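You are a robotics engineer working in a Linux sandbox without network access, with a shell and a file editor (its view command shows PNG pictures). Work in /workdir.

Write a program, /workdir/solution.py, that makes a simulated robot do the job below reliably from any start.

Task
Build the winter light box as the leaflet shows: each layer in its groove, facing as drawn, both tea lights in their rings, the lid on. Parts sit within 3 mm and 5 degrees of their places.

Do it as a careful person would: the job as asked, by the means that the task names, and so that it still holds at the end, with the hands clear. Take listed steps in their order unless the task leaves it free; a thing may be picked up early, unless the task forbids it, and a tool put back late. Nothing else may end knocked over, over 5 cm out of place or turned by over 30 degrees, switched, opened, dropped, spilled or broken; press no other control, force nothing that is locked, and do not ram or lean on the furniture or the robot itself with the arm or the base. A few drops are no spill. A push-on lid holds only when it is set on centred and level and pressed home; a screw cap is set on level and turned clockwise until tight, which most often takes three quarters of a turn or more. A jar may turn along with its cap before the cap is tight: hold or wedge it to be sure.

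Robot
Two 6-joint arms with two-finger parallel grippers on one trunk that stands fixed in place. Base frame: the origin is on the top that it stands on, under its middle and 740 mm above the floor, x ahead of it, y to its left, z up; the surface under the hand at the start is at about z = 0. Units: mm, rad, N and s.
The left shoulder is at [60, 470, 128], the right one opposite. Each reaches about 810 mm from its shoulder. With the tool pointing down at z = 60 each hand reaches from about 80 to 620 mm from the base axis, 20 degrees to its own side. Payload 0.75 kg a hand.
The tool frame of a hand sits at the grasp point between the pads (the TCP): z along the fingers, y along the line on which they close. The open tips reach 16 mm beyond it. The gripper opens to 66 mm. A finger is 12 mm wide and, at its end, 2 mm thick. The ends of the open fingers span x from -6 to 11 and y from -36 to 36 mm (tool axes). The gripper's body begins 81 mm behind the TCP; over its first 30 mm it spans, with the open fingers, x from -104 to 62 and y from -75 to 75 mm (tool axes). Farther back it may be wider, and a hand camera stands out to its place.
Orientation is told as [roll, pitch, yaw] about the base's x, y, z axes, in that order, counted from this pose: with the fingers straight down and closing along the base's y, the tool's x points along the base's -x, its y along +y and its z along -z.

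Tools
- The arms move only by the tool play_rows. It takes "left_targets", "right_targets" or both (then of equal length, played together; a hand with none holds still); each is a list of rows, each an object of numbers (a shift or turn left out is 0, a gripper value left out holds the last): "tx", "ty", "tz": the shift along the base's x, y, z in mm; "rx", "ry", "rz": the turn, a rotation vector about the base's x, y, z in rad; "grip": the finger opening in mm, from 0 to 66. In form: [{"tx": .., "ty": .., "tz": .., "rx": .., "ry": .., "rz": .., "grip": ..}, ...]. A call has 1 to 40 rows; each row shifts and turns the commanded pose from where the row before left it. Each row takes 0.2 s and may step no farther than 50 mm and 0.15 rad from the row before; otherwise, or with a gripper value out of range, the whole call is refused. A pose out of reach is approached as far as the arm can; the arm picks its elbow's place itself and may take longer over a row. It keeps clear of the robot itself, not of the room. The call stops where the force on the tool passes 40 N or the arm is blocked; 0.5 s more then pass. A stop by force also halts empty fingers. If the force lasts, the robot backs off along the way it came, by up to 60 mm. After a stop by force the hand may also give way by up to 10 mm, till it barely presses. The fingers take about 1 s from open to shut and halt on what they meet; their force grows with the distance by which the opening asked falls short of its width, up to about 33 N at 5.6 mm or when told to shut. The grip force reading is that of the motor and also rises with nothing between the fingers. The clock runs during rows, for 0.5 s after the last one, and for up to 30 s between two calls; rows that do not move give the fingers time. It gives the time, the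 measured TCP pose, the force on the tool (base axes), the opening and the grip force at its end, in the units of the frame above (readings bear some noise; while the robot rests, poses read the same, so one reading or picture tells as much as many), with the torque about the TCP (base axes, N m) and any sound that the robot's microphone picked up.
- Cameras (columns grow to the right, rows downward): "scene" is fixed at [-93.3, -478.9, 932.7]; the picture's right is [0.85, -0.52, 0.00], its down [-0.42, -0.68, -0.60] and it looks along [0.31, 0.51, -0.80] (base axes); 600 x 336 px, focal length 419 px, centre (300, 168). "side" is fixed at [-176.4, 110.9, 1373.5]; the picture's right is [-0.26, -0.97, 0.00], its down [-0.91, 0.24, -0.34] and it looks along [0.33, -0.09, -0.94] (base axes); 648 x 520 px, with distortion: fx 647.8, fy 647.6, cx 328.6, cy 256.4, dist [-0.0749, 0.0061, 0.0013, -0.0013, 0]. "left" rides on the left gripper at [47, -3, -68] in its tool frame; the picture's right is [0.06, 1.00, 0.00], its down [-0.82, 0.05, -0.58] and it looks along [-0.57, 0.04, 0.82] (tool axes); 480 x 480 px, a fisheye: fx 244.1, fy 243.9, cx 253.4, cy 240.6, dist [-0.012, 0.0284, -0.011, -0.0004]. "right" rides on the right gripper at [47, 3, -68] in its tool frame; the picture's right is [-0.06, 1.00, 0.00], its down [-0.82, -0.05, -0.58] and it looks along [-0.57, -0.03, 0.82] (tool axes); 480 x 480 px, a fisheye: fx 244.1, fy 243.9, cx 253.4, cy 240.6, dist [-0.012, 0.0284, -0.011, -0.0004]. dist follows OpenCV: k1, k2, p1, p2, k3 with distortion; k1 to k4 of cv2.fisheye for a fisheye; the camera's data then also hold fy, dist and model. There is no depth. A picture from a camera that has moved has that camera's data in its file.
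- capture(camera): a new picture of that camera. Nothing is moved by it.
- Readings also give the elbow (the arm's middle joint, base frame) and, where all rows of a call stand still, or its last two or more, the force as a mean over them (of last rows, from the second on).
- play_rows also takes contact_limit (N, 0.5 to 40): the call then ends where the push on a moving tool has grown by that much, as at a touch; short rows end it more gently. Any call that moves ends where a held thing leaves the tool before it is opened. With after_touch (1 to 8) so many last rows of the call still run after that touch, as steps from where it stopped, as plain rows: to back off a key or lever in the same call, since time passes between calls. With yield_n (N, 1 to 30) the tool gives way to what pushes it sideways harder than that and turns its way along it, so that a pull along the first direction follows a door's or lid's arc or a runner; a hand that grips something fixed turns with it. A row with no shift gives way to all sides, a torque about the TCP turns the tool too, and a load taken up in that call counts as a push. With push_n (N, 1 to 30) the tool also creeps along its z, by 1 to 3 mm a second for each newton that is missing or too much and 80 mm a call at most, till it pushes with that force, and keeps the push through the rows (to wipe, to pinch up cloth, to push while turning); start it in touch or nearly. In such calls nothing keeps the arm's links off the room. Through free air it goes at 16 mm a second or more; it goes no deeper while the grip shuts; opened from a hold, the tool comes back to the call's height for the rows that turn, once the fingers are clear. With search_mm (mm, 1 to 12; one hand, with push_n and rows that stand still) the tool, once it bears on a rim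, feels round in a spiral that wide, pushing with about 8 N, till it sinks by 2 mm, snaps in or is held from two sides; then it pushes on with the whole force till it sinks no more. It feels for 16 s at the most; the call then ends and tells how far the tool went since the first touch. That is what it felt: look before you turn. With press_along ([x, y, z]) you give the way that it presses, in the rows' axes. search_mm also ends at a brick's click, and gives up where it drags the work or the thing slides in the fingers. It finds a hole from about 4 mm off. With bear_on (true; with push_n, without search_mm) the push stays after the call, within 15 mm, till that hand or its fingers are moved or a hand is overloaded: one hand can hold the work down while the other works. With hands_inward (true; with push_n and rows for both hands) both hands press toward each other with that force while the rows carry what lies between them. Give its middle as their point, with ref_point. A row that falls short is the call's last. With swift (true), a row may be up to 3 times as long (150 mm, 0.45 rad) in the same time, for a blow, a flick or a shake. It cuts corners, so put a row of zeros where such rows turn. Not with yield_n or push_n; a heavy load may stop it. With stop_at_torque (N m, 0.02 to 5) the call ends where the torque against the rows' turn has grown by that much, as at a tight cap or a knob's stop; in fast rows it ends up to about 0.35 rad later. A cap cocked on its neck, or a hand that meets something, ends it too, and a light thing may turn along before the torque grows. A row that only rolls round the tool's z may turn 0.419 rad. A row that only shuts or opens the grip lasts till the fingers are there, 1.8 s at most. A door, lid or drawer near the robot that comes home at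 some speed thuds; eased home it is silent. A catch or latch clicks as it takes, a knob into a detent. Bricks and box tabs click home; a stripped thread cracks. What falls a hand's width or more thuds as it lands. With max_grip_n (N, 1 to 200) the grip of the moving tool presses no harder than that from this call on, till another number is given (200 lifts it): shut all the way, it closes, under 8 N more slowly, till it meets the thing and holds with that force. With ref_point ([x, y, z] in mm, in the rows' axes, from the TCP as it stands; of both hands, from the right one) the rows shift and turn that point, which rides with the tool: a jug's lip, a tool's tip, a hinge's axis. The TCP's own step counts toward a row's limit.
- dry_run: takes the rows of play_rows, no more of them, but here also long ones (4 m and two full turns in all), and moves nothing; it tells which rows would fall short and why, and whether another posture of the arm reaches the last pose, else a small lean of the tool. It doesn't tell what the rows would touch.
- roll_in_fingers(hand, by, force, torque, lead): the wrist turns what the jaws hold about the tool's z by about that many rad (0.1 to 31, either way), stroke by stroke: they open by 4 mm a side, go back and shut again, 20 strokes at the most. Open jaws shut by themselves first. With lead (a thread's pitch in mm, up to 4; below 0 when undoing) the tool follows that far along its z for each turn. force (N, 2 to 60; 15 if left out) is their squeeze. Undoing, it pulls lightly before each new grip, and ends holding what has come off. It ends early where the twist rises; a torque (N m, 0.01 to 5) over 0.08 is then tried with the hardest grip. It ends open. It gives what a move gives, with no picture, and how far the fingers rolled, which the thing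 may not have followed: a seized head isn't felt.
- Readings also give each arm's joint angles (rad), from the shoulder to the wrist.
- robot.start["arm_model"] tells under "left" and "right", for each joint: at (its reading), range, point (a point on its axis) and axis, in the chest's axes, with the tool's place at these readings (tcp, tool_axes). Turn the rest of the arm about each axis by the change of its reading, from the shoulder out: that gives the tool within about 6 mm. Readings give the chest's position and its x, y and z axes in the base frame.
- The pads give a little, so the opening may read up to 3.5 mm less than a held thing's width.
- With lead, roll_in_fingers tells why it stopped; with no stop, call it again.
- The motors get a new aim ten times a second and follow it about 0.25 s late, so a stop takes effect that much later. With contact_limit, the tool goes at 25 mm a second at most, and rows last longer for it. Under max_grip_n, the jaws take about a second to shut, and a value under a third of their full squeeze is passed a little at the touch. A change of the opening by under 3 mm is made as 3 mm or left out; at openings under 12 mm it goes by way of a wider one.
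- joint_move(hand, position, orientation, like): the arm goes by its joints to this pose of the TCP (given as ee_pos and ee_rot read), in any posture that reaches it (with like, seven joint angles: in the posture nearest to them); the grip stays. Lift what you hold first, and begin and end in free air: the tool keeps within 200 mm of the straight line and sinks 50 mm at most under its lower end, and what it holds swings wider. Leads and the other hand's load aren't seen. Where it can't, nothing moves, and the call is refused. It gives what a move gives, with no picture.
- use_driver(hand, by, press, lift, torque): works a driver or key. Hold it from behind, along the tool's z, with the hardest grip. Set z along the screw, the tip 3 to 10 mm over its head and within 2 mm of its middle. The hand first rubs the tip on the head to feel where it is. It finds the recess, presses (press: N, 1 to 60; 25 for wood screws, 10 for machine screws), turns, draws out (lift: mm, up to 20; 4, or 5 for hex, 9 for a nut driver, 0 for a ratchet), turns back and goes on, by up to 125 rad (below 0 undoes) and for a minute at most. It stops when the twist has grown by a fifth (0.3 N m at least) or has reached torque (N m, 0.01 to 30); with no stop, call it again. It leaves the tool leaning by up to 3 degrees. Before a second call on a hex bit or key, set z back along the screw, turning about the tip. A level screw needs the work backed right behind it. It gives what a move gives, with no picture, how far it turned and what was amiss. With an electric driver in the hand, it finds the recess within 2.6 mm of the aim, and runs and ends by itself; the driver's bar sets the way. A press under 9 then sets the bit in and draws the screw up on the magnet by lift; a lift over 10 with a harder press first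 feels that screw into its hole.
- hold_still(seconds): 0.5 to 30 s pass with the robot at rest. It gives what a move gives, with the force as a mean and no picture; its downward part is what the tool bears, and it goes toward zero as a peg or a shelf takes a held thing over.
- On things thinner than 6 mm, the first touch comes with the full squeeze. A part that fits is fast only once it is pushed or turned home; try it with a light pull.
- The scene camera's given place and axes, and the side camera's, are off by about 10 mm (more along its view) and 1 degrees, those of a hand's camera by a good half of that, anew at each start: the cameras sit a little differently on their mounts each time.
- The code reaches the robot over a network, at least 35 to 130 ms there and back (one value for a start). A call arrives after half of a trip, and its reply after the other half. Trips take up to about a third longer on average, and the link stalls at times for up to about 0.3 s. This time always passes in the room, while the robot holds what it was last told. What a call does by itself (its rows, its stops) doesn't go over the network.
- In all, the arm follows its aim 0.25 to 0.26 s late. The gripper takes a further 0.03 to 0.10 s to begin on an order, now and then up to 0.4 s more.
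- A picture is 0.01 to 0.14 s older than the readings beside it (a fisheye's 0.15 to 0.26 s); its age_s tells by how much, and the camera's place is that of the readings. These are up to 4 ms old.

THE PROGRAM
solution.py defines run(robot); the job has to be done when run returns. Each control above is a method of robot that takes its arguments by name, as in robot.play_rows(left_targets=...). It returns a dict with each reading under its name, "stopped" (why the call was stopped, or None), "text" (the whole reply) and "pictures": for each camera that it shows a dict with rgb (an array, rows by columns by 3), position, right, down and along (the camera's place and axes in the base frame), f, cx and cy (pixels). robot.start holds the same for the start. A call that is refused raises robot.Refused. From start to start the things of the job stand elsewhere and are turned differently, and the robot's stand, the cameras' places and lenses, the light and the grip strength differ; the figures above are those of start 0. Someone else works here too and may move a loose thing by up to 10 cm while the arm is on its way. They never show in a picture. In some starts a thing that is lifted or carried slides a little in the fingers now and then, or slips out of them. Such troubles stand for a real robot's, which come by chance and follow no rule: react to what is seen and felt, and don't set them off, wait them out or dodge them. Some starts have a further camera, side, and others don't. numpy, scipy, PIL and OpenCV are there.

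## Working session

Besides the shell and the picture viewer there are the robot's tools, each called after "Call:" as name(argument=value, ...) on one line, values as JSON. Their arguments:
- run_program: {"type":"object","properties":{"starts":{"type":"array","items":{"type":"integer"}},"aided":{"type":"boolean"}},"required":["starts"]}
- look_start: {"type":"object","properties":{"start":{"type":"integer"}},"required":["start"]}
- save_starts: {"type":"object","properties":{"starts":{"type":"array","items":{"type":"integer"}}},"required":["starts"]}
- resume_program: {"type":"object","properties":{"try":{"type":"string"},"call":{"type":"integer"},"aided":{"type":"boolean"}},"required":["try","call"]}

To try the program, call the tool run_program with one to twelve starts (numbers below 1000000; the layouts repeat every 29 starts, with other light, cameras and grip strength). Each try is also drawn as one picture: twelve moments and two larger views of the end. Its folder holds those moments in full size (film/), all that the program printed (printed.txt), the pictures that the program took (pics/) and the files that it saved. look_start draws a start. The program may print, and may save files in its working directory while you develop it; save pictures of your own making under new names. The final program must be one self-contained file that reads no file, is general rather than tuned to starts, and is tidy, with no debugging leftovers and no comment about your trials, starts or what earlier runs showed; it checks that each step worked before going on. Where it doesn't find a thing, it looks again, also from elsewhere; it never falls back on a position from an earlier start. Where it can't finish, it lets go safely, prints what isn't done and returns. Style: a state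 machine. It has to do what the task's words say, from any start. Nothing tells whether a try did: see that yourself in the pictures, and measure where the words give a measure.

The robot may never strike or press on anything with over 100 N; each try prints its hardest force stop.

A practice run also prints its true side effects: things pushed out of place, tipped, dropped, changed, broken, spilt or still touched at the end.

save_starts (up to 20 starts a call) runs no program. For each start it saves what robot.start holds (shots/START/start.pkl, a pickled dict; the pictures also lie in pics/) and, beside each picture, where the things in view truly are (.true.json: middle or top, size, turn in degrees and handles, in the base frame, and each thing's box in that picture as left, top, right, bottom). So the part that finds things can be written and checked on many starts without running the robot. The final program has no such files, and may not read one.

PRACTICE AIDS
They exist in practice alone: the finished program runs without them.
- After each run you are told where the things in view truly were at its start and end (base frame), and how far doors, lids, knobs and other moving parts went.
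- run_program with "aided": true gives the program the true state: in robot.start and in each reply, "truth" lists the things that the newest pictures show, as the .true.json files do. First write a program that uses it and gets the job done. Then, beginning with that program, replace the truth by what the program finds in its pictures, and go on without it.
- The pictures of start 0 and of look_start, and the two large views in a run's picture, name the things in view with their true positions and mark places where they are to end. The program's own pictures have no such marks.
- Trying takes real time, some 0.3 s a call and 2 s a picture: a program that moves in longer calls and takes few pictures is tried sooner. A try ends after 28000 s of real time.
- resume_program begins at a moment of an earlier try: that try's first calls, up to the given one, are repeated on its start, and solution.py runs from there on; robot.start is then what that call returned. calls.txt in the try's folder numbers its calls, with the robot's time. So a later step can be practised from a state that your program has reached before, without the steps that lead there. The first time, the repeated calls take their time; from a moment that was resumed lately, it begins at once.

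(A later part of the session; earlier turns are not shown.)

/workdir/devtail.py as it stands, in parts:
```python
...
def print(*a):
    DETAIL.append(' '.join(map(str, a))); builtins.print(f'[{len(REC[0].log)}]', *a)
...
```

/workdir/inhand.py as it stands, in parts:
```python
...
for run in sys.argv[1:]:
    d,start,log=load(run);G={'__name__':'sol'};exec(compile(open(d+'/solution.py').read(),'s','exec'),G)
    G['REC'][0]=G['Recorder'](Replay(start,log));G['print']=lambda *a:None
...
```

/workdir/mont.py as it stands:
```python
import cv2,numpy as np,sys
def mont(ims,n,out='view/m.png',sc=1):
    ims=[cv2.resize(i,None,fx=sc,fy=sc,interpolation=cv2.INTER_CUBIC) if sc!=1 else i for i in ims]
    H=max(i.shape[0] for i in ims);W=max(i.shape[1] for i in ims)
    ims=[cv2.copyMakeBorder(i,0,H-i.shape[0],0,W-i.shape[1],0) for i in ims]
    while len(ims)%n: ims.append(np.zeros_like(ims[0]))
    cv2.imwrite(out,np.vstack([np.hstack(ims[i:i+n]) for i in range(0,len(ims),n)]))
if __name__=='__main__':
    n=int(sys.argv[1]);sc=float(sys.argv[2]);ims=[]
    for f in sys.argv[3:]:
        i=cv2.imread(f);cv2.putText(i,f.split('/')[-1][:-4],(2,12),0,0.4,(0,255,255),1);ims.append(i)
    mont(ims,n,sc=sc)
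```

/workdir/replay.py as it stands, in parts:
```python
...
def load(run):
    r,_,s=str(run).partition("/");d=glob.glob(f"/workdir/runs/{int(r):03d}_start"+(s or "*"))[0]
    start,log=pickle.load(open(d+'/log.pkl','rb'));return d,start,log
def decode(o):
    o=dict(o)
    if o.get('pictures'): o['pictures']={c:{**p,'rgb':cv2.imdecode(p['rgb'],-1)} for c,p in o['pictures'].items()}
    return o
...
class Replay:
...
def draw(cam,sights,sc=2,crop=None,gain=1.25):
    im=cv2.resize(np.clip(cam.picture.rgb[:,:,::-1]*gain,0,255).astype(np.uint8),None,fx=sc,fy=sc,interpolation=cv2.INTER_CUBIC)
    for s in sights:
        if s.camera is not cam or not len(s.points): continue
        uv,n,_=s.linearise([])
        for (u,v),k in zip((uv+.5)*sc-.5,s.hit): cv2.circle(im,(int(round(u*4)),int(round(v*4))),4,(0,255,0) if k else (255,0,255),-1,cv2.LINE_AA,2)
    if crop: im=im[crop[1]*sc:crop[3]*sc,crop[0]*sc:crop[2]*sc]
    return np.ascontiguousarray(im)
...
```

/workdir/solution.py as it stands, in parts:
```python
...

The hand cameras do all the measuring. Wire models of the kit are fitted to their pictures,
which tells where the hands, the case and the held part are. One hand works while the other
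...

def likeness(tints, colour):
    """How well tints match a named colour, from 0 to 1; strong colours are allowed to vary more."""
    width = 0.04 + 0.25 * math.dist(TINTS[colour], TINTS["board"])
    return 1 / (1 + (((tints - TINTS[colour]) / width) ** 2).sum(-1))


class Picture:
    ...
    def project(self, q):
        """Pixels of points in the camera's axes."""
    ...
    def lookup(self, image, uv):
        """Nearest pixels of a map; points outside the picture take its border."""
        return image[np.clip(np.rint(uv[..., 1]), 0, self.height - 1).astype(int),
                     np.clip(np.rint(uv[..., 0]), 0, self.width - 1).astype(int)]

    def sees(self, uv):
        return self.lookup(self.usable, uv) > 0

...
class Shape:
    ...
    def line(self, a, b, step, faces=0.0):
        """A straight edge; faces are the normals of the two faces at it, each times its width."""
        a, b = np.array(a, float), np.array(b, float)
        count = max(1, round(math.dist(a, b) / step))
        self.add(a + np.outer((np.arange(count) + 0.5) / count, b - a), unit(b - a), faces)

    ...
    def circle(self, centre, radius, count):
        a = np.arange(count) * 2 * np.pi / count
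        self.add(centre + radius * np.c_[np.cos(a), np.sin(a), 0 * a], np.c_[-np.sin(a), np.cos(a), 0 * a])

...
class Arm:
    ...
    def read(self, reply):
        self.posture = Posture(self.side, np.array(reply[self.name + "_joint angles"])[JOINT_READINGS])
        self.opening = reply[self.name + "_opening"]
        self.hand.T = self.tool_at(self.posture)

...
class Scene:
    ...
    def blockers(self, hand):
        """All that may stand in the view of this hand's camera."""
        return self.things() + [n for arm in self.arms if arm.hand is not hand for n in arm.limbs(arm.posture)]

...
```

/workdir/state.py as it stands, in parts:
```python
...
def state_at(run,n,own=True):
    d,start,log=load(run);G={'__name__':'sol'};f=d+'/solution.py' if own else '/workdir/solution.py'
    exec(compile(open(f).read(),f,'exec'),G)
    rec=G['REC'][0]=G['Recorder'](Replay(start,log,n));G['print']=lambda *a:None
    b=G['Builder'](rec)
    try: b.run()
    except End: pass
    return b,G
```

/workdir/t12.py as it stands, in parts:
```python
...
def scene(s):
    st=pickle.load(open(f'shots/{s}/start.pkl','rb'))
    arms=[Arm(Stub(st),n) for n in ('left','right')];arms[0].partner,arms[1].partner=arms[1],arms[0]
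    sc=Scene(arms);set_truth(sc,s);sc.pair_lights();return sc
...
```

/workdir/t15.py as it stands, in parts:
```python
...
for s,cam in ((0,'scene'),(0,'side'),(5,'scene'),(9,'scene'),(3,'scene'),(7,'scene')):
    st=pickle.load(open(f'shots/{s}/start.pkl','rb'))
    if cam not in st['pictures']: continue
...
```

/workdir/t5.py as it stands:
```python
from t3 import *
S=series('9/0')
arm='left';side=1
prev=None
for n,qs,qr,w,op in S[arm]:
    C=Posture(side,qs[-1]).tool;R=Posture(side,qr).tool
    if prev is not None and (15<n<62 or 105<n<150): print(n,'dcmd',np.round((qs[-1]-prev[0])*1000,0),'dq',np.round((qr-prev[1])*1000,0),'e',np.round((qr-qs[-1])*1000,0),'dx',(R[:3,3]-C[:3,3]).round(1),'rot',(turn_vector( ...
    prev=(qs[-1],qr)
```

View /workdir/view/m.png

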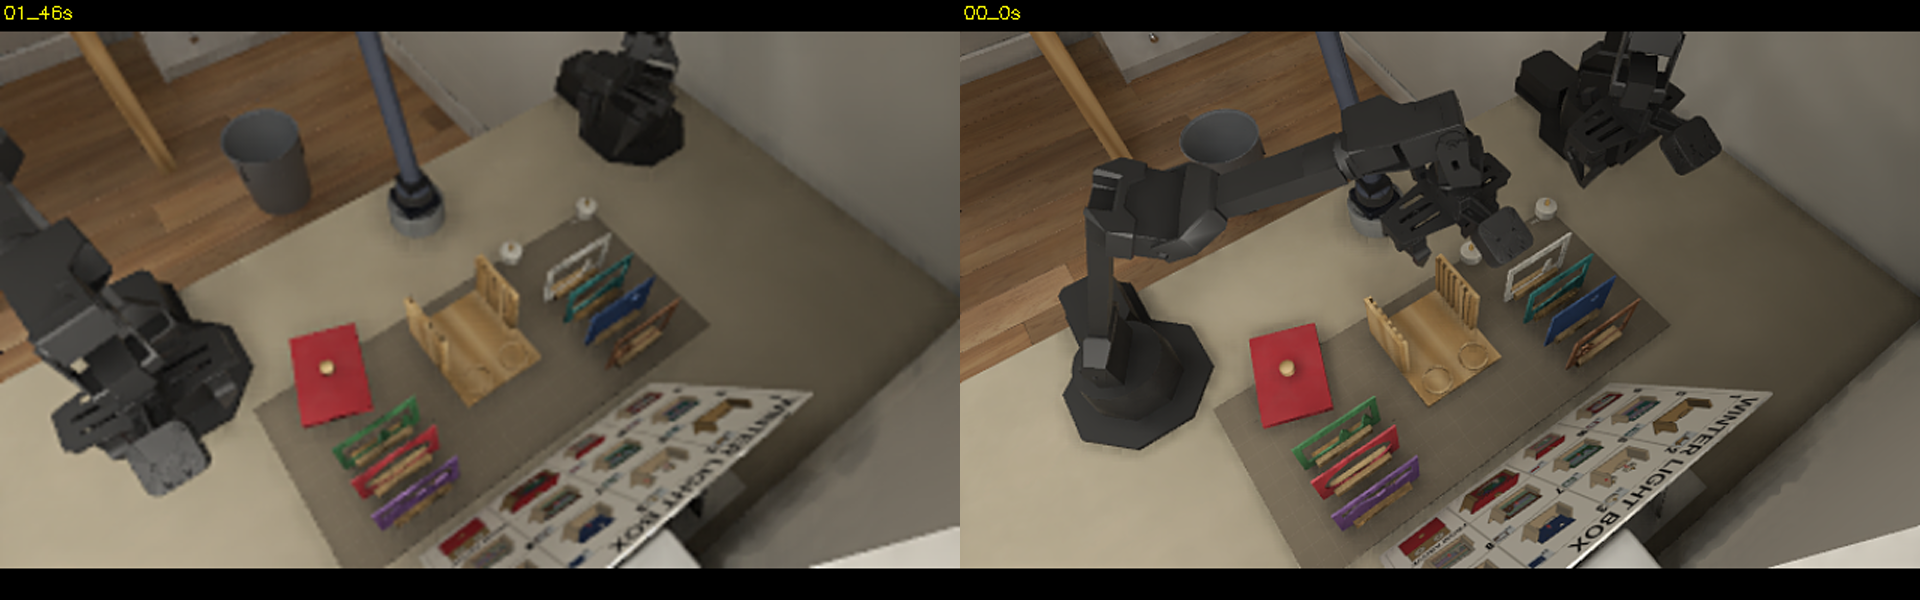

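```bash
cd /workdir && ls shots | sort -n | tr '\n' ' '; cat > t27.py <<'E'
import sys,glob,pickle,numpy as np
np.set_printoptions(precision=0,suppress=True,linewidth=200)
for d in sorted(glob.glob('runs/01[56]_*')+glob.glob('runs/021_*')):
    try: start,log=pickle.load(open(d+'/log.pkl','rb'))
    except Exception as e: continue
    out=d[5:]
    for s in ('left','right'):
        E=np.array([o[s+'_elbow'] for n,k,o in log if s+'_elbow' in o]);P=np.array([o[s+'_ee_pos'] for n,k,o in log if s+'_elbow' in o])
        out+=f' | {s} elbow x min {E[:,0].min():.0f} |y| max {np.abs(E[:,1]).max():.0f} tcp |y| {np.abs(P[:,1]).max():.0f} x {P[:,0].min():.0f}..{P[:,0].max():.0f}'
    print(out)
E
python t27.py
python - <<'E'
import cv2,glob,numpy as np
from mont import mont
ims=[]
for s in range(1000,1030):
    f=glob.glob(f'/workdir/shots/{s}/pics/*scene.png')
    if f:
        i=cv2.imread(f[0]);cv2.putText(i,f'{s} L{s%29}',(5,25),0,0.9,(0,255,255),2);ims.append(i)
mont(ims,5,sc=0.64)
E
```

```text
0 1 2 3 4 5 6 7 8 9 10 11 12 13 14 15 16 17 18 19 20 21 22 23 24 25 26 27 28 29 30 31 32 33 34 35 36 37 38 39 45 1000 1001 1002 1003 1004 1005 1006 1007 1008 1009 1010 1011 1012 1013 1014 1015 1016 1017 1018 1019 1020 1021 1022 1023 1024 1025 1026 1027 1028 1029 1030 1031 1032 1033 1034 1035 1036 1037 1038 1039 1040 1041 1042 1043 1044 1045 1046 1047 1048 1049 1050 1051 1052 1053 1054 1055 1056 1057 1058 1059 1060 1061 1062 1063 1064 1065 1066 1067 1068 1069 1070 1071 1072 1073 1074 1075 1076 1077 1078 015_start10 | left elbow x min -7 |y| max 529 tcp |y| 434 x 114..378 | right elbow x min -7 |y| max 516 tcp |y| 434 x 141..379
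015_start12 | left elbow x min -117 |y| max 551 tcp |y| 447 x 56..328 | right elbow x min -14 |y| max 540 tcp |y| 470 x 83..395
015_start14 | left elbow x min -90 |y| max 500 tcp |y| 435 x 123..379 | right elbow x min -9 |y| max 563 tcp |y| 434 x 100..379
015_start15 | left elbow x min -103 |y| max 575 tcp |y| 433 x 113..439 | right elbow x min -5 |y| max 581 tcp |y| 430 x 75..329
015_start25 | left elbow x min -11 |y| max 577 tcp |y| 438 x 128..378 | right elbow x min 1 |y| max 543 tcp |y| 431 x 112..380
015_start28 | left elbow x min -1 |y| max 500 tcp |y| 427 x 198..481 | right elbow x min -9 |y| max 515 tcp |y| 434 x 198..479
015_start8 | left elbow x min 2 |y| max 498 tcp |y| 424 x 196..432 | right elbow x min -104 |y| max 544 tcp |y| 450 x 131..429
015_start9 | left elbow x min -5 |y| max 519 tcp |y| 427 x 101..380 | right elbow x min -12 |y| max 531 tcp |y| 470 x 146..395
016_start45 | left elbow x min -4 |y| max 500 tcp |y| 430 x 198..380 | right elbow x min -2 |y| max 499 tcp |y| 470 x 199..394
016_start46 | left elbow x min 9 |y| max 500 tcp |y| 419 x 115..382 | right elbow x min -118 |y| max 513 tcp |y| 448 x 98..379
016_start47 | left elbow x min -11 |y| max 501 tcp |y| 436 x 188..430 | right elbow x min -19 |y| max 551 tcp |y| 430 x 161..430
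016_start48 | left elbow x min -3 |y| max 579 tcp |y| 431 x 174..429 | right elbow x min -5 |y| max 499 tcp |y| 436 x 172..430
016_start49 | left elbow x min -16 |y| max 514 tcp |y| 436 x 122..380 | right elbow x min -2 |y| max 531 tcp |y| 428 x 126..380
016_start51 | left elbow x min -9 |y| max 500 tcp |y| 434 x 163..379 | right elbow x min -108 |y| max 577 tcp |y| 435 x 108..380
016_start52 | left elbow x min -9 |y| max 503 tcp |y| 431 x 198..479 | right elbow x min -5 |y| max 499 tcp |y| 430 x 199..480
016_start53 | left elbow x min -8 |y| max 501 tcp |y| 429 x 159..379 | right elbow x min -4 |y| max 576 tcp |y| 429 x 105..380
016_start55 | left elbow x min -4 |y| max 500 tcp |y| 424 x 184..429 | right elbow x min -97 |y| max 543 tcp |y| 439 x 144..430
016_start56 | left elbow x min -6 |y| max 500 tcp |y| 435 x 198..479 | right elbow x min -8 |y| max 500 tcp |y| 438 x 193..478
021_start1005 | left elbow x min -3 |y| max 588 tcp |y| 431 x 173..429 | right elbow x min -6 |y| max 499 tcp |y| 471 x 176..429
021_start1018 | left elbow x min -113 |y| max 529 tcp |y| 438 x 60..365 | right elbow x min -6 |y| max 511 tcp |y| 426 x 75..363
021_start1024 | left elbow x min -4 |y| max 519 tcp |y| 428 x 102..380 | right elbow x min -11 |y| max 530 tcp |y| 469 x 145..395
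021_start1026 | left elbow x min -13 |y| max 501 tcp |y| 433 x 179..429 | right elbow x min -12 |y| max 563 tcp |y| 435 x 144..430
021_start1045 | left elbow x min 4 |y| max 556 tcp |y| 425 x 114..381 | right elbow x min -6 |y| max 503 tcp |y| 470 x 141..394
021_start1046 | left elbow x min -4 |y| max 500 tcp |y| 428 x 150..378 | right elbow x min -13 |y| max 531 tcp |y| 437 x 148..380
021_start1049 | left elbow x min -6 |y| max 576 tcp |y| 431 x 169..428 | right elbow x min -8 |y| max 536 tcp |y| 434 x 146..428
021_start1052 | left elbow x min 1 |y| max 499 tcp |y| 421 x 190..430 | right elbow x min -105 |y| max 543 tcp |y| 451 x 150..430
021_start1056 | left elbow x min -117 |y| max 552 tcp |y| 445 x 56..329 | right elbow x min -14 |y| max 543 tcp |y| 470 x 83..395
021_start45 | left elbow x min -16 |y| max 534 tcp |y| 438 x 123..380 | right elbow x min -3 |y| max 518 tcp |y| 470 x 150..394
```

View /workdir/view/m.png

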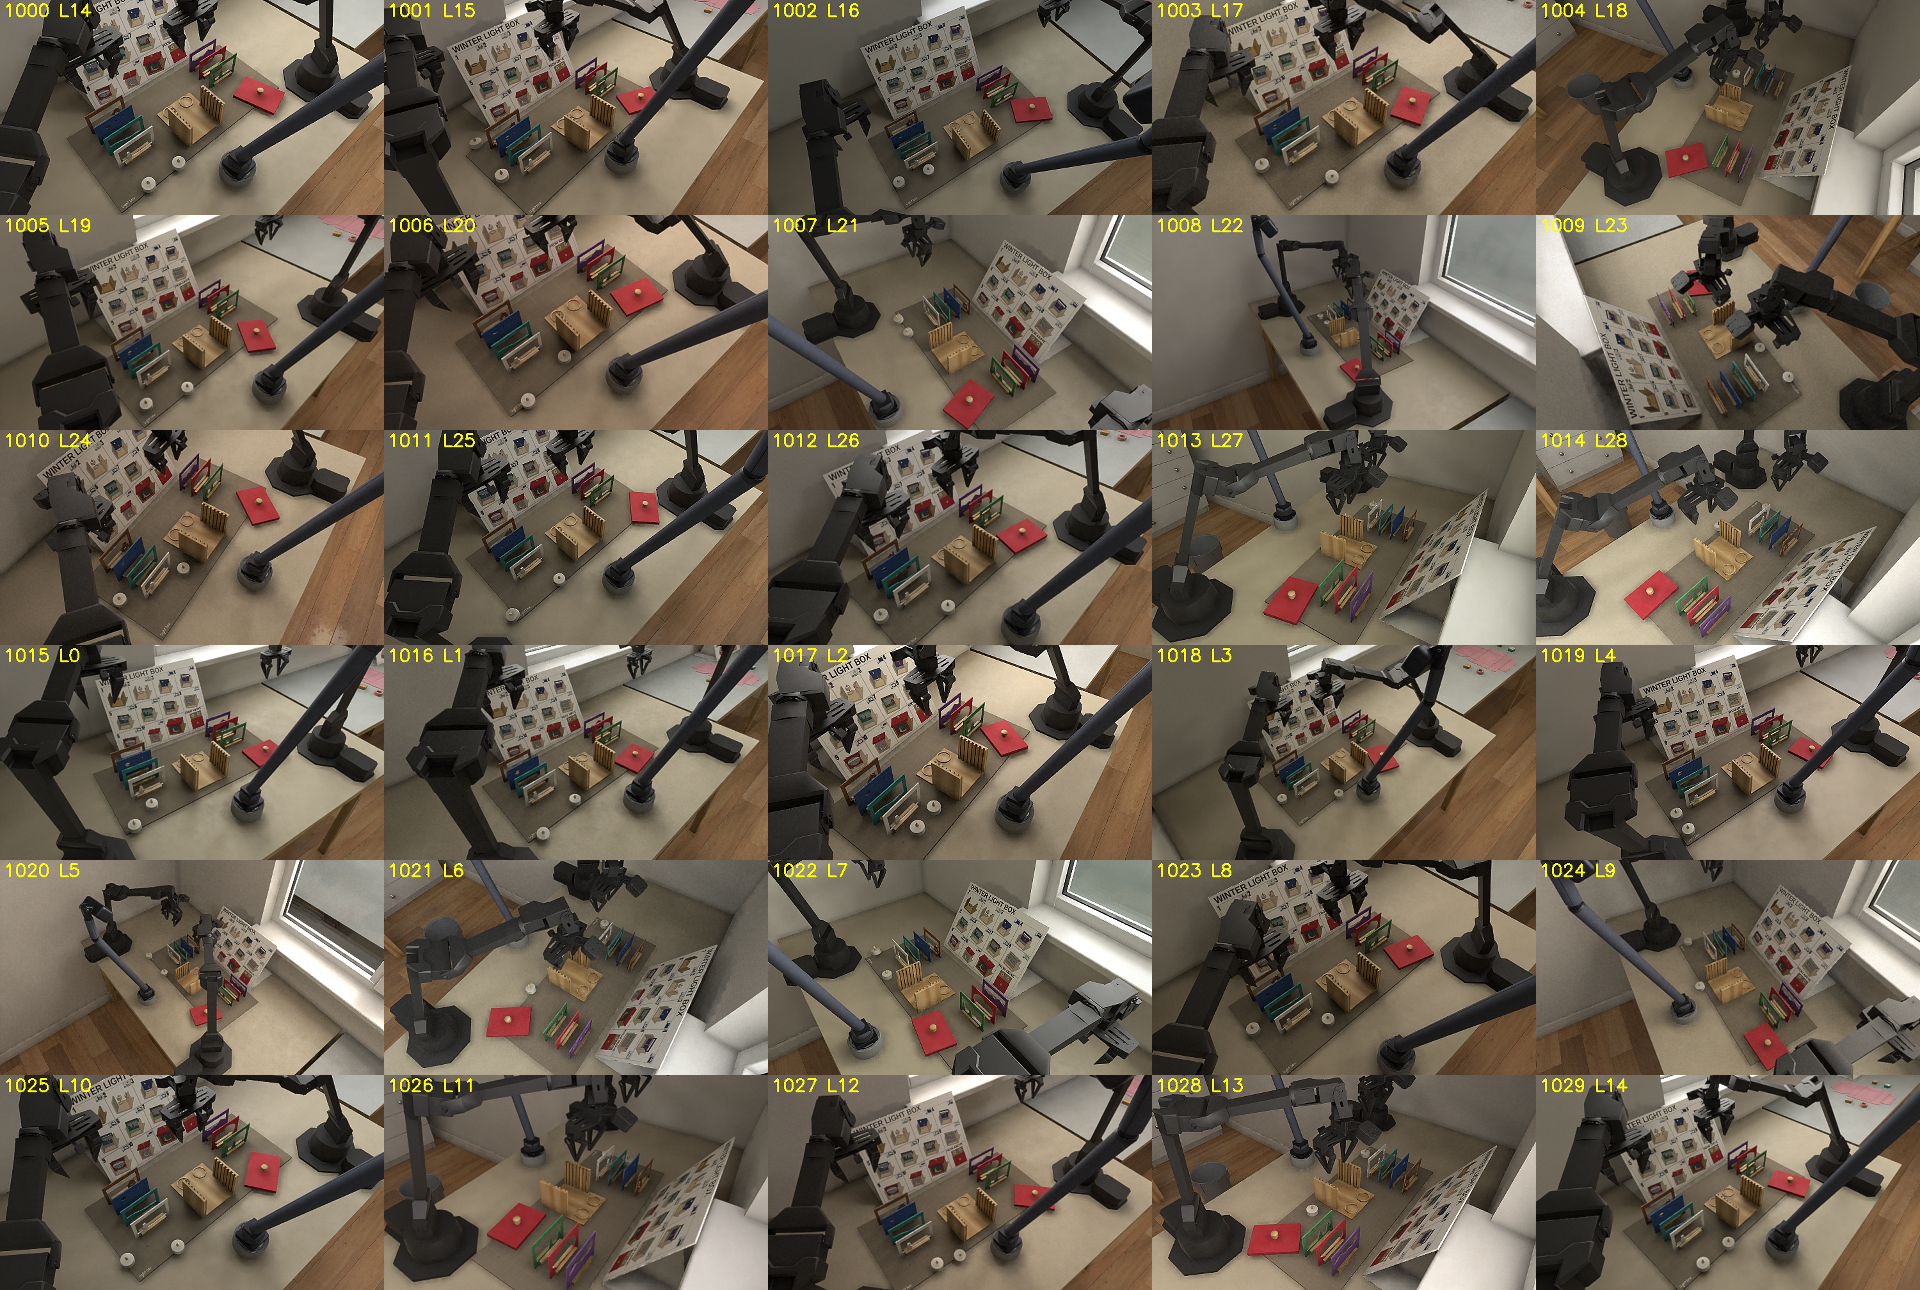

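```bash
cd /workdir && cat > t28.py <<'E'
import sys,glob,pickle,json,numpy as np,cv2
from mont import mont
G={'__name__':'sol'};exec(open('solution.py').read(),G)
Picture,apply,inverse=G['Picture'],G['apply'],G['inverse']
ims=[]
for L in range(29):
    best=None
    for s in [s for s in list(range(40))+list(range(1000,1079)) if s%29==L]:
        st=pickle.load(open(f'shots/{s}/start.pkl','rb'))
        for cam in st['pictures']:
            p=Picture(st['pictures'][cam],np.ones(3))
            xs,ys=np.meshgrid(np.arange(800,-200,-4.),np.arange(900,300,-4.),indexing='ij')
            P=np.stack([xs,ys,0*xs],-1).reshape(-1,3)
            q=apply(inverse(p.stated),P);uv=p.project(q);ok=p.sees(uv)&(q[:,2]>0)
            ok&=(uv[:,0]>0)&(uv[:,0]<p.width)&(uv[:,1]>0)&(uv[:,1]<p.height)
            im=(p.lookup(p.rgb,uv)*ok[:,None]).reshape(*xs.shape,3)
            sc=(im.mean(2)[40:150,40:90]>45).mean()+(0.3 if cam=='side' else 0.15 if cam=='scene' else 0)
            if best is None or sc>best[0]: best=(sc,im,s,cam)
    _,im,s,cam=best
    tr=json.load(open(glob.glob(f'shots/{s}/pics/*scene.true.json')[0]))
    th=tr if isinstance(tr,list) else tr.get('things',tr)
    c=[t for t in th if 'board' in t['name']][0];c=c.get('middle',c.get('top'))
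    im=np.ascontiguousarray(np.clip(im[:,:,::-1]*1.5,0,255).astype(np.uint8))
    for y in (600,700): cv2.line(im,((900-y)//4,0),((900-y)//4,10),(0,255,255),1);cv2.line(im,((900-y)//4,120),((900-y)//4,130),(0,255,255),1)
    cv2.putText(im,f'L{L} {cam[:2]} {c[0]:.0f},{c[1]:.0f}',(2,240),0,0.42,(0,255,255),1);ims.append(im)
mont(ims,10,sc=1.25)
E
python t28.py
```

```text
Traceback (most recent call last):
  File "/workdir/t28.py", line 25, in <module>
    cv2.putText(im,f'L{L} {cam[:2]} {c[0]:.0f},{c[1]:.0f}',(2,240),0,0.42,(0,255,255),1);ims.append(im)
                                     ~^^^
TypeError: 'NoneType' object is not subscriptable
```

View /workdir/view/m.png

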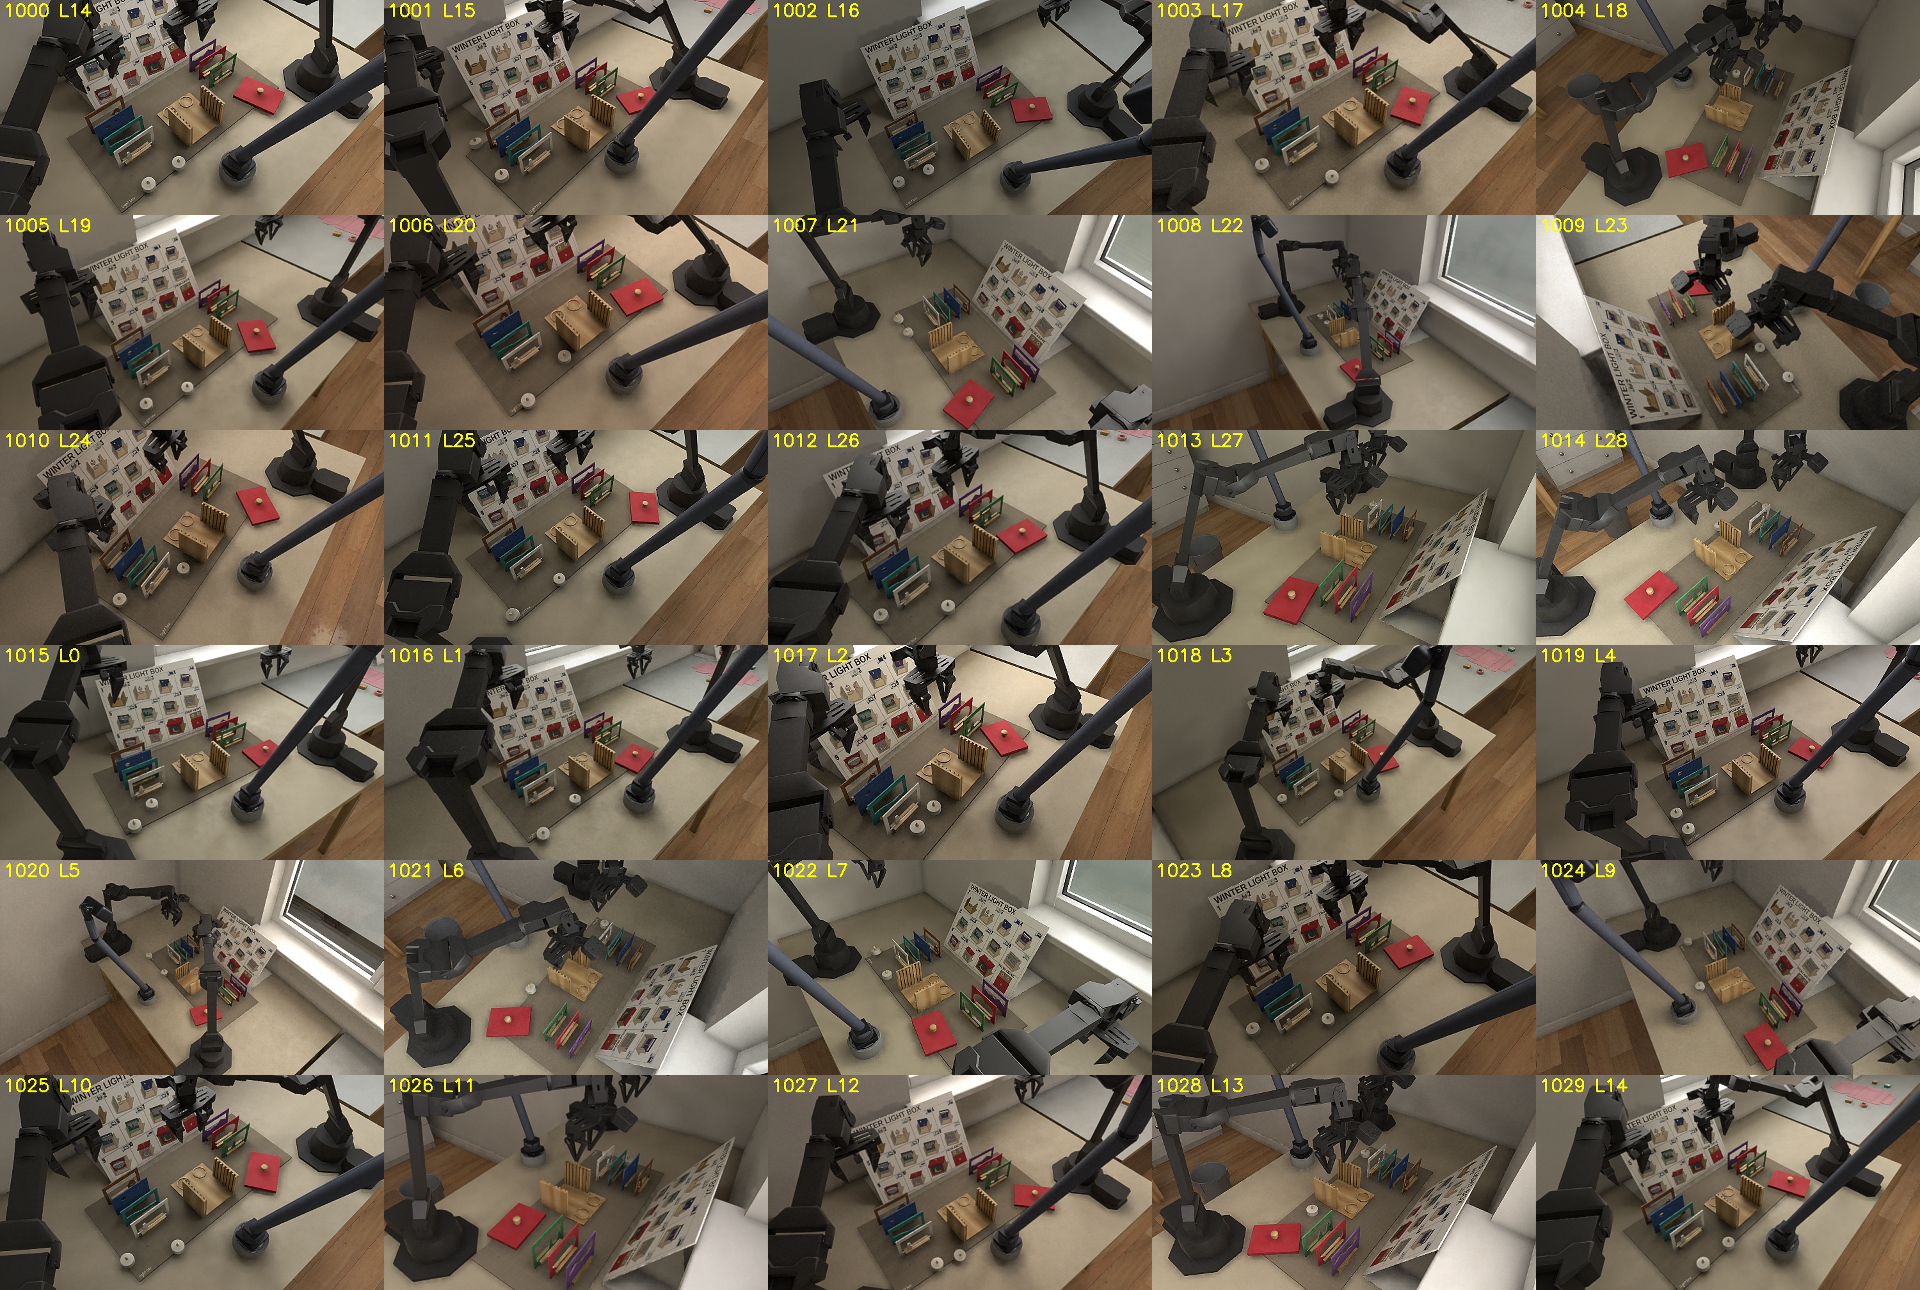

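```bash
cd /workdir && head -c 700 shots/1000/pics/*scene.true.json; echo; cat t12.py
```

```text
{"time_s": 0.0, "things": [{"name": "red oval layer", "centre": [328.0, -220.0, 52.0], "size": [126.0, 3.0, 92.0], "yaw": -90.0, "tilt": 0, "foot_top_z": [6.0, 98.0], "box": [310, 71, 354, 126]}, {"name": "white snowman layer", "centre": [228.0, 180.0, 52.0], "size": [126.0, 3.0, 92.0], "yaw": -90.0, "tilt": 0, "foot_top_z": [6.0, 98.0], "box": [177, 197, 242, 262]}, {"name": "brown cottage layer", "centre": [378.0, 180.0, 52.0], "size": [126.0, 3.0, 92.0], "yaw": -90.0, "tilt": 0, "foot_top_z": [6.0, 98.0], "box": [132, 148, 196, 210]}, {"name": "green fir layer", "centre": [278.0, -220.0, 52.0], "size": [126.0, 3.0, 92.0], "yaw": -90.0, "tilt": 0, "foot_top_z": [6.0, 98.0], "box": [326, 82
"""offline plan feasibility over the layouts"""
from views import *
class Stub:
    def __init__(s,start): s.start=start
def scene(s):
    st=pickle.load(open(f'shots/{s}/start.pkl','rb'))
    arms=[Arm(Stub(st),n) for n in ('left','right')];arms[0].partner,arms[1].partner=arms[1],arms[0]
    sc=Scene(arms);set_truth(sc,s);sc.pair_lights();return sc
if __name__=='__main__':
  for s in range(int(sys.argv[1]),int(sys.argv[2])):
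    sc=scene(s);pl=Planner(sc);out='%2d case %s '%(s,sc.kit.T[:2,3].round());t0=time.time()
    for p in sc.parts:
        try:
            c=pl.plan(p,[])
            ob=Obstacles(sc,c.arm,p,tools=[]);tool=c.target(c.way.stages[-1].T)@c.grasp
            cl=ob.clearance(Posture(c.arm.side,c.arm.joints_for(tool)),tool,hand_points(p.release_width-4))
            out+=' %s:%s%.0f(%.0f%s)%s%s'%(p.name[:2],c.arm.name[0],c.cost,cl,(',%.0f,%.0f'%(abs(apply(c.grasp,PINCH)[1]),math.degrees(math.acos(-c.grasp[2,2])))) if p in sc.layers else '','T' if c.opening!=p.open_width else '','R' if c.frame is sc.kit else '')
        except Setback: out+=' %s:NONE'%p.name[:2]
        p.T,p.parent=p.seat,sc.case
    print(out,'%.0fs'%(time.time()-t0),flush=True)
```

```bash
cd /workdir && sed -i "s/c=\[t for t in th if 'board' in t\['name'\]\]\[0\];c=c.get('middle',c.get('top'))/c=([t for t in th if 'grooved' in t['name']]+[{'centre':[0,0]}])[0]['centre']/" t28.py && python t28.py
```

```text
(no output)
```

View /workdir/view/m.png

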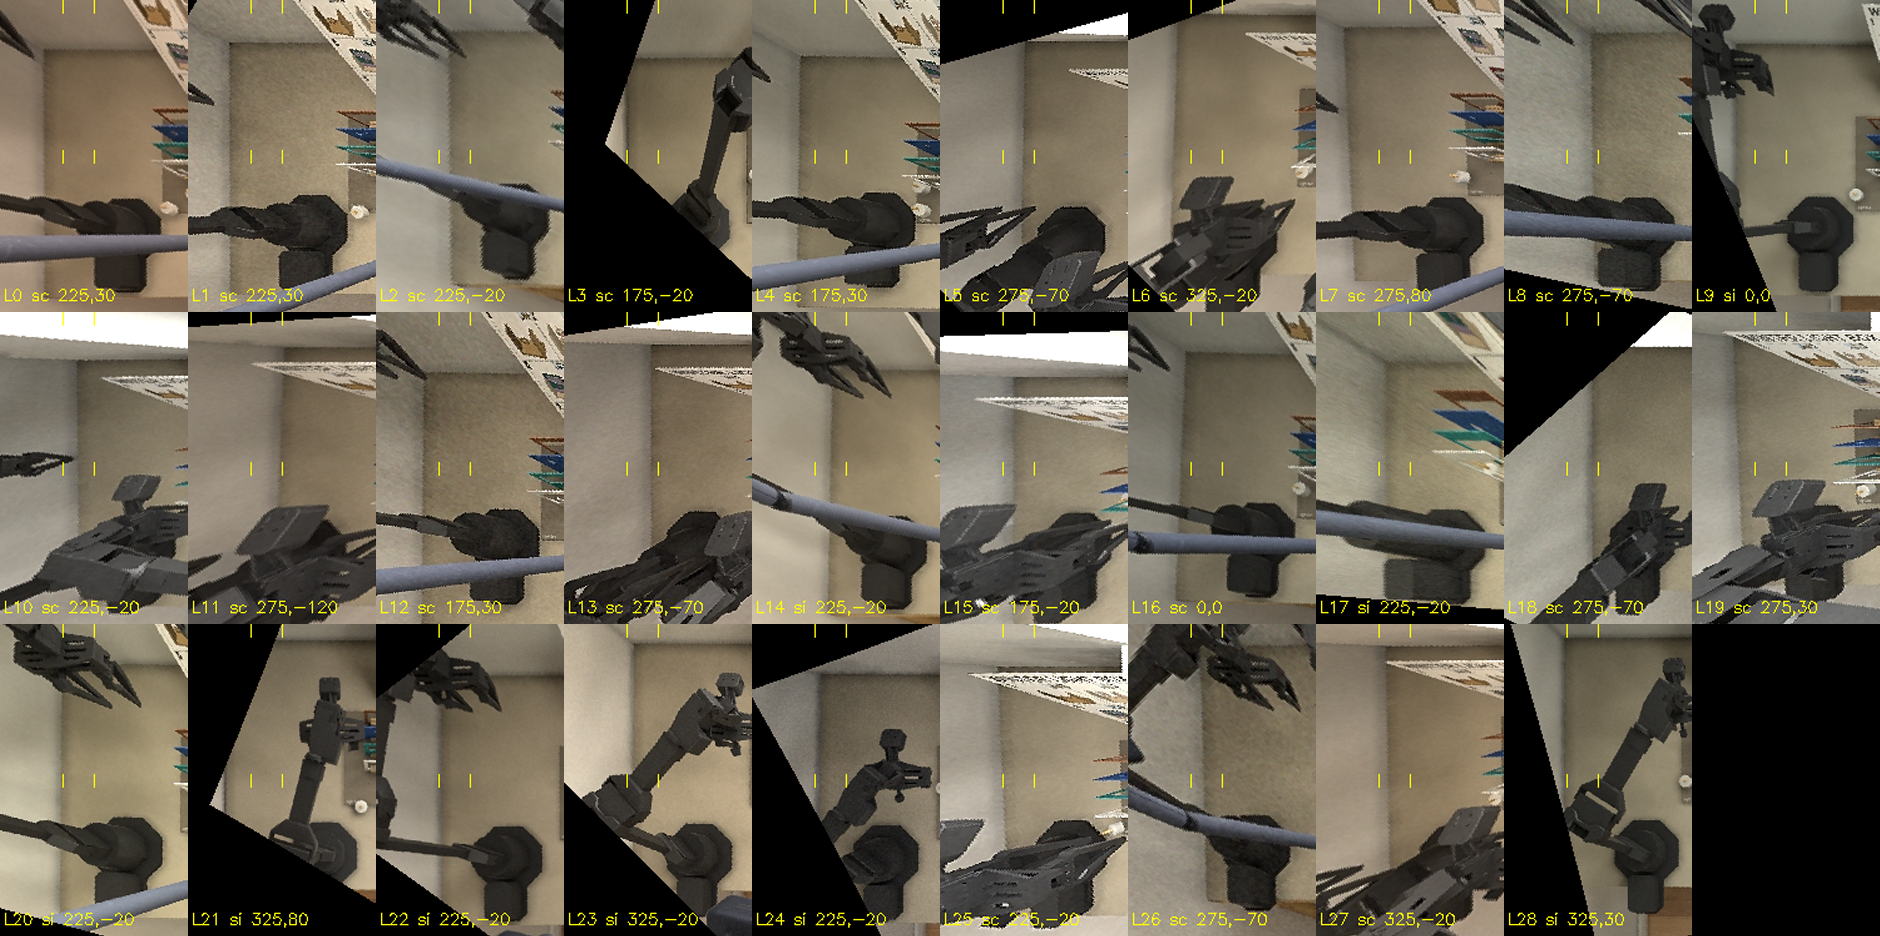

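```bash
cd /workdir && cat state.py && cat > t29.py <<'E'
import sys,numpy as np,cv2
from replay import *
np.set_printoptions(precision=2,suppress=True,linewidth=200)
ims=[]
for run,N in (('21/45',342),('21/1045',231),('21/1026',418)):
    d,start,log=load(run);G={'__name__':'sol'};exec(compile(open(d+'/solution.py').read(),'s','exec'),G)
    G['note']=lambda *a:None
    f=G['Scene'].colour_of
    def colour_of(self,part,points,colours,f=f,G=G,N=N):
        r=f(self,part,points,colours);n=len(G['REC'][0].log)
        if n==N:
            for e in self.eyes:
                keep,uv=G['in_view'](e,part,points,self.blockers(e.parent));t=e.picture.lookup(e.picture.tints,uv[keep])
                if len(t): 
                    print(run,n,part.name,'->',r,len(t),np.median(t,0),{c:round(float(G['likeness'](t,c).mean()),2) for c in colours},'sup',G['support'](self.seen,[part]))
                    if len(ims)<=['21/45','21/1045','21/1026'].index(run):
                        im=draw(e,[s for s in self.seen if s.thing is part],2,None)
                        for u,v in uv[keep]: cv2.circle(im,(int(u*2),int(v*2)),2,(0,0,255),-1)
                        ims.append(im[100:800])
                else: print(run,n,'none visible')
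        return r
    G['Scene'].colour_of=colour_of
    try: G['run'](Replay(start,log,N))
    except End: pass
mont(ims,2)
E
python t29.py 2>&1 | grep -v "^\[" | cut -c1-260
```

```text
"""replays a run with its own code up to a call and hands back the builder (G = that code's globals)"""
from replay import *
def state_at(run,n,own=True):
    d,start,log=load(run);G={'__name__':'sol'};f=d+'/solution.py' if own else '/workdir/solution.py'
    exec(compile(open(f).read(),f,'exec'),G)
    rec=G['REC'][0]=G['Recorder'](Replay(start,log,n));G['print']=lambda *a:None
    b=G['Builder'](rec)
    try: b.run()
    except End: pass
    return b,G
DIVERGED at 100 play_rows ['right_targets'] play_rows ['left_targets']
DIVERGED at 94 capture ['camera'] play_rows ['left_targets']
21/1026 418 white layer -> green 30 [-0.1  -0.17  0.77] {'blue': 0.13, 'purple': 0.07, 'teal': 0.23, 'green': 0.33, 'brown': 0.04, 'white': 0.15, 'red': 0.05, 'board': 0.03} sup 0.9719626168224299
21/1026 418 white layer -> green 30 [-0.1  -0.17  0.77] {'blue': 0.13, 'purple': 0.07, 'teal': 0.23, 'green': 0.33, 'brown': 0.05, 'white': 0.15, 'red': 0.05, 'board': 0.03} sup 0.9719626168224299
```

```bash
cd /workdir && cat > t30.py <<'E'
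import sys,numpy as np,cv2
from replay import *
np.set_printoptions(precision=2,suppress=True,linewidth=200)
ims=[]
for run,Ns in (('21/45',(13,342,347)),('21/1045',(14,231,235)),('21/1026',(13,418,423))):
    d,start,log=load(run)
    for N in Ns:
        n,k,o=log[N-1]
        if n!='capture': print(run,N,n);continue
        p=decode(o)['pictures'][k['camera']];im=np.ascontiguousarray(p['rgb'][:,:,::-1]);cv2.putText(im,f'{run} {N} {k["camera"]}',(5,20),0,0.6,(0,255,255),1);ims.append(im)
        print(run,N,k['camera'],p['rgb'].mean((0,1)))
mont(ims,3,sc=1.2)
E
python t30.py
```

```text
21/45 13 left [44.7  41.75 35.52]
21/45 342 left [36.21 33.97 28.53]
21/45 347 left [42.47 39.65 33.64]
21/1045 14 right [98.28 82.64 67.88]
21/1045 231 right [85.43 66.64 54.35]
21/1045 235 left [97.5  87.66 68.15]
21/1026 13 left [89.77 82.37 71.22]
21/1026 418 right [79.54 74.23 62.96]
21/1026 423 play_rows
```

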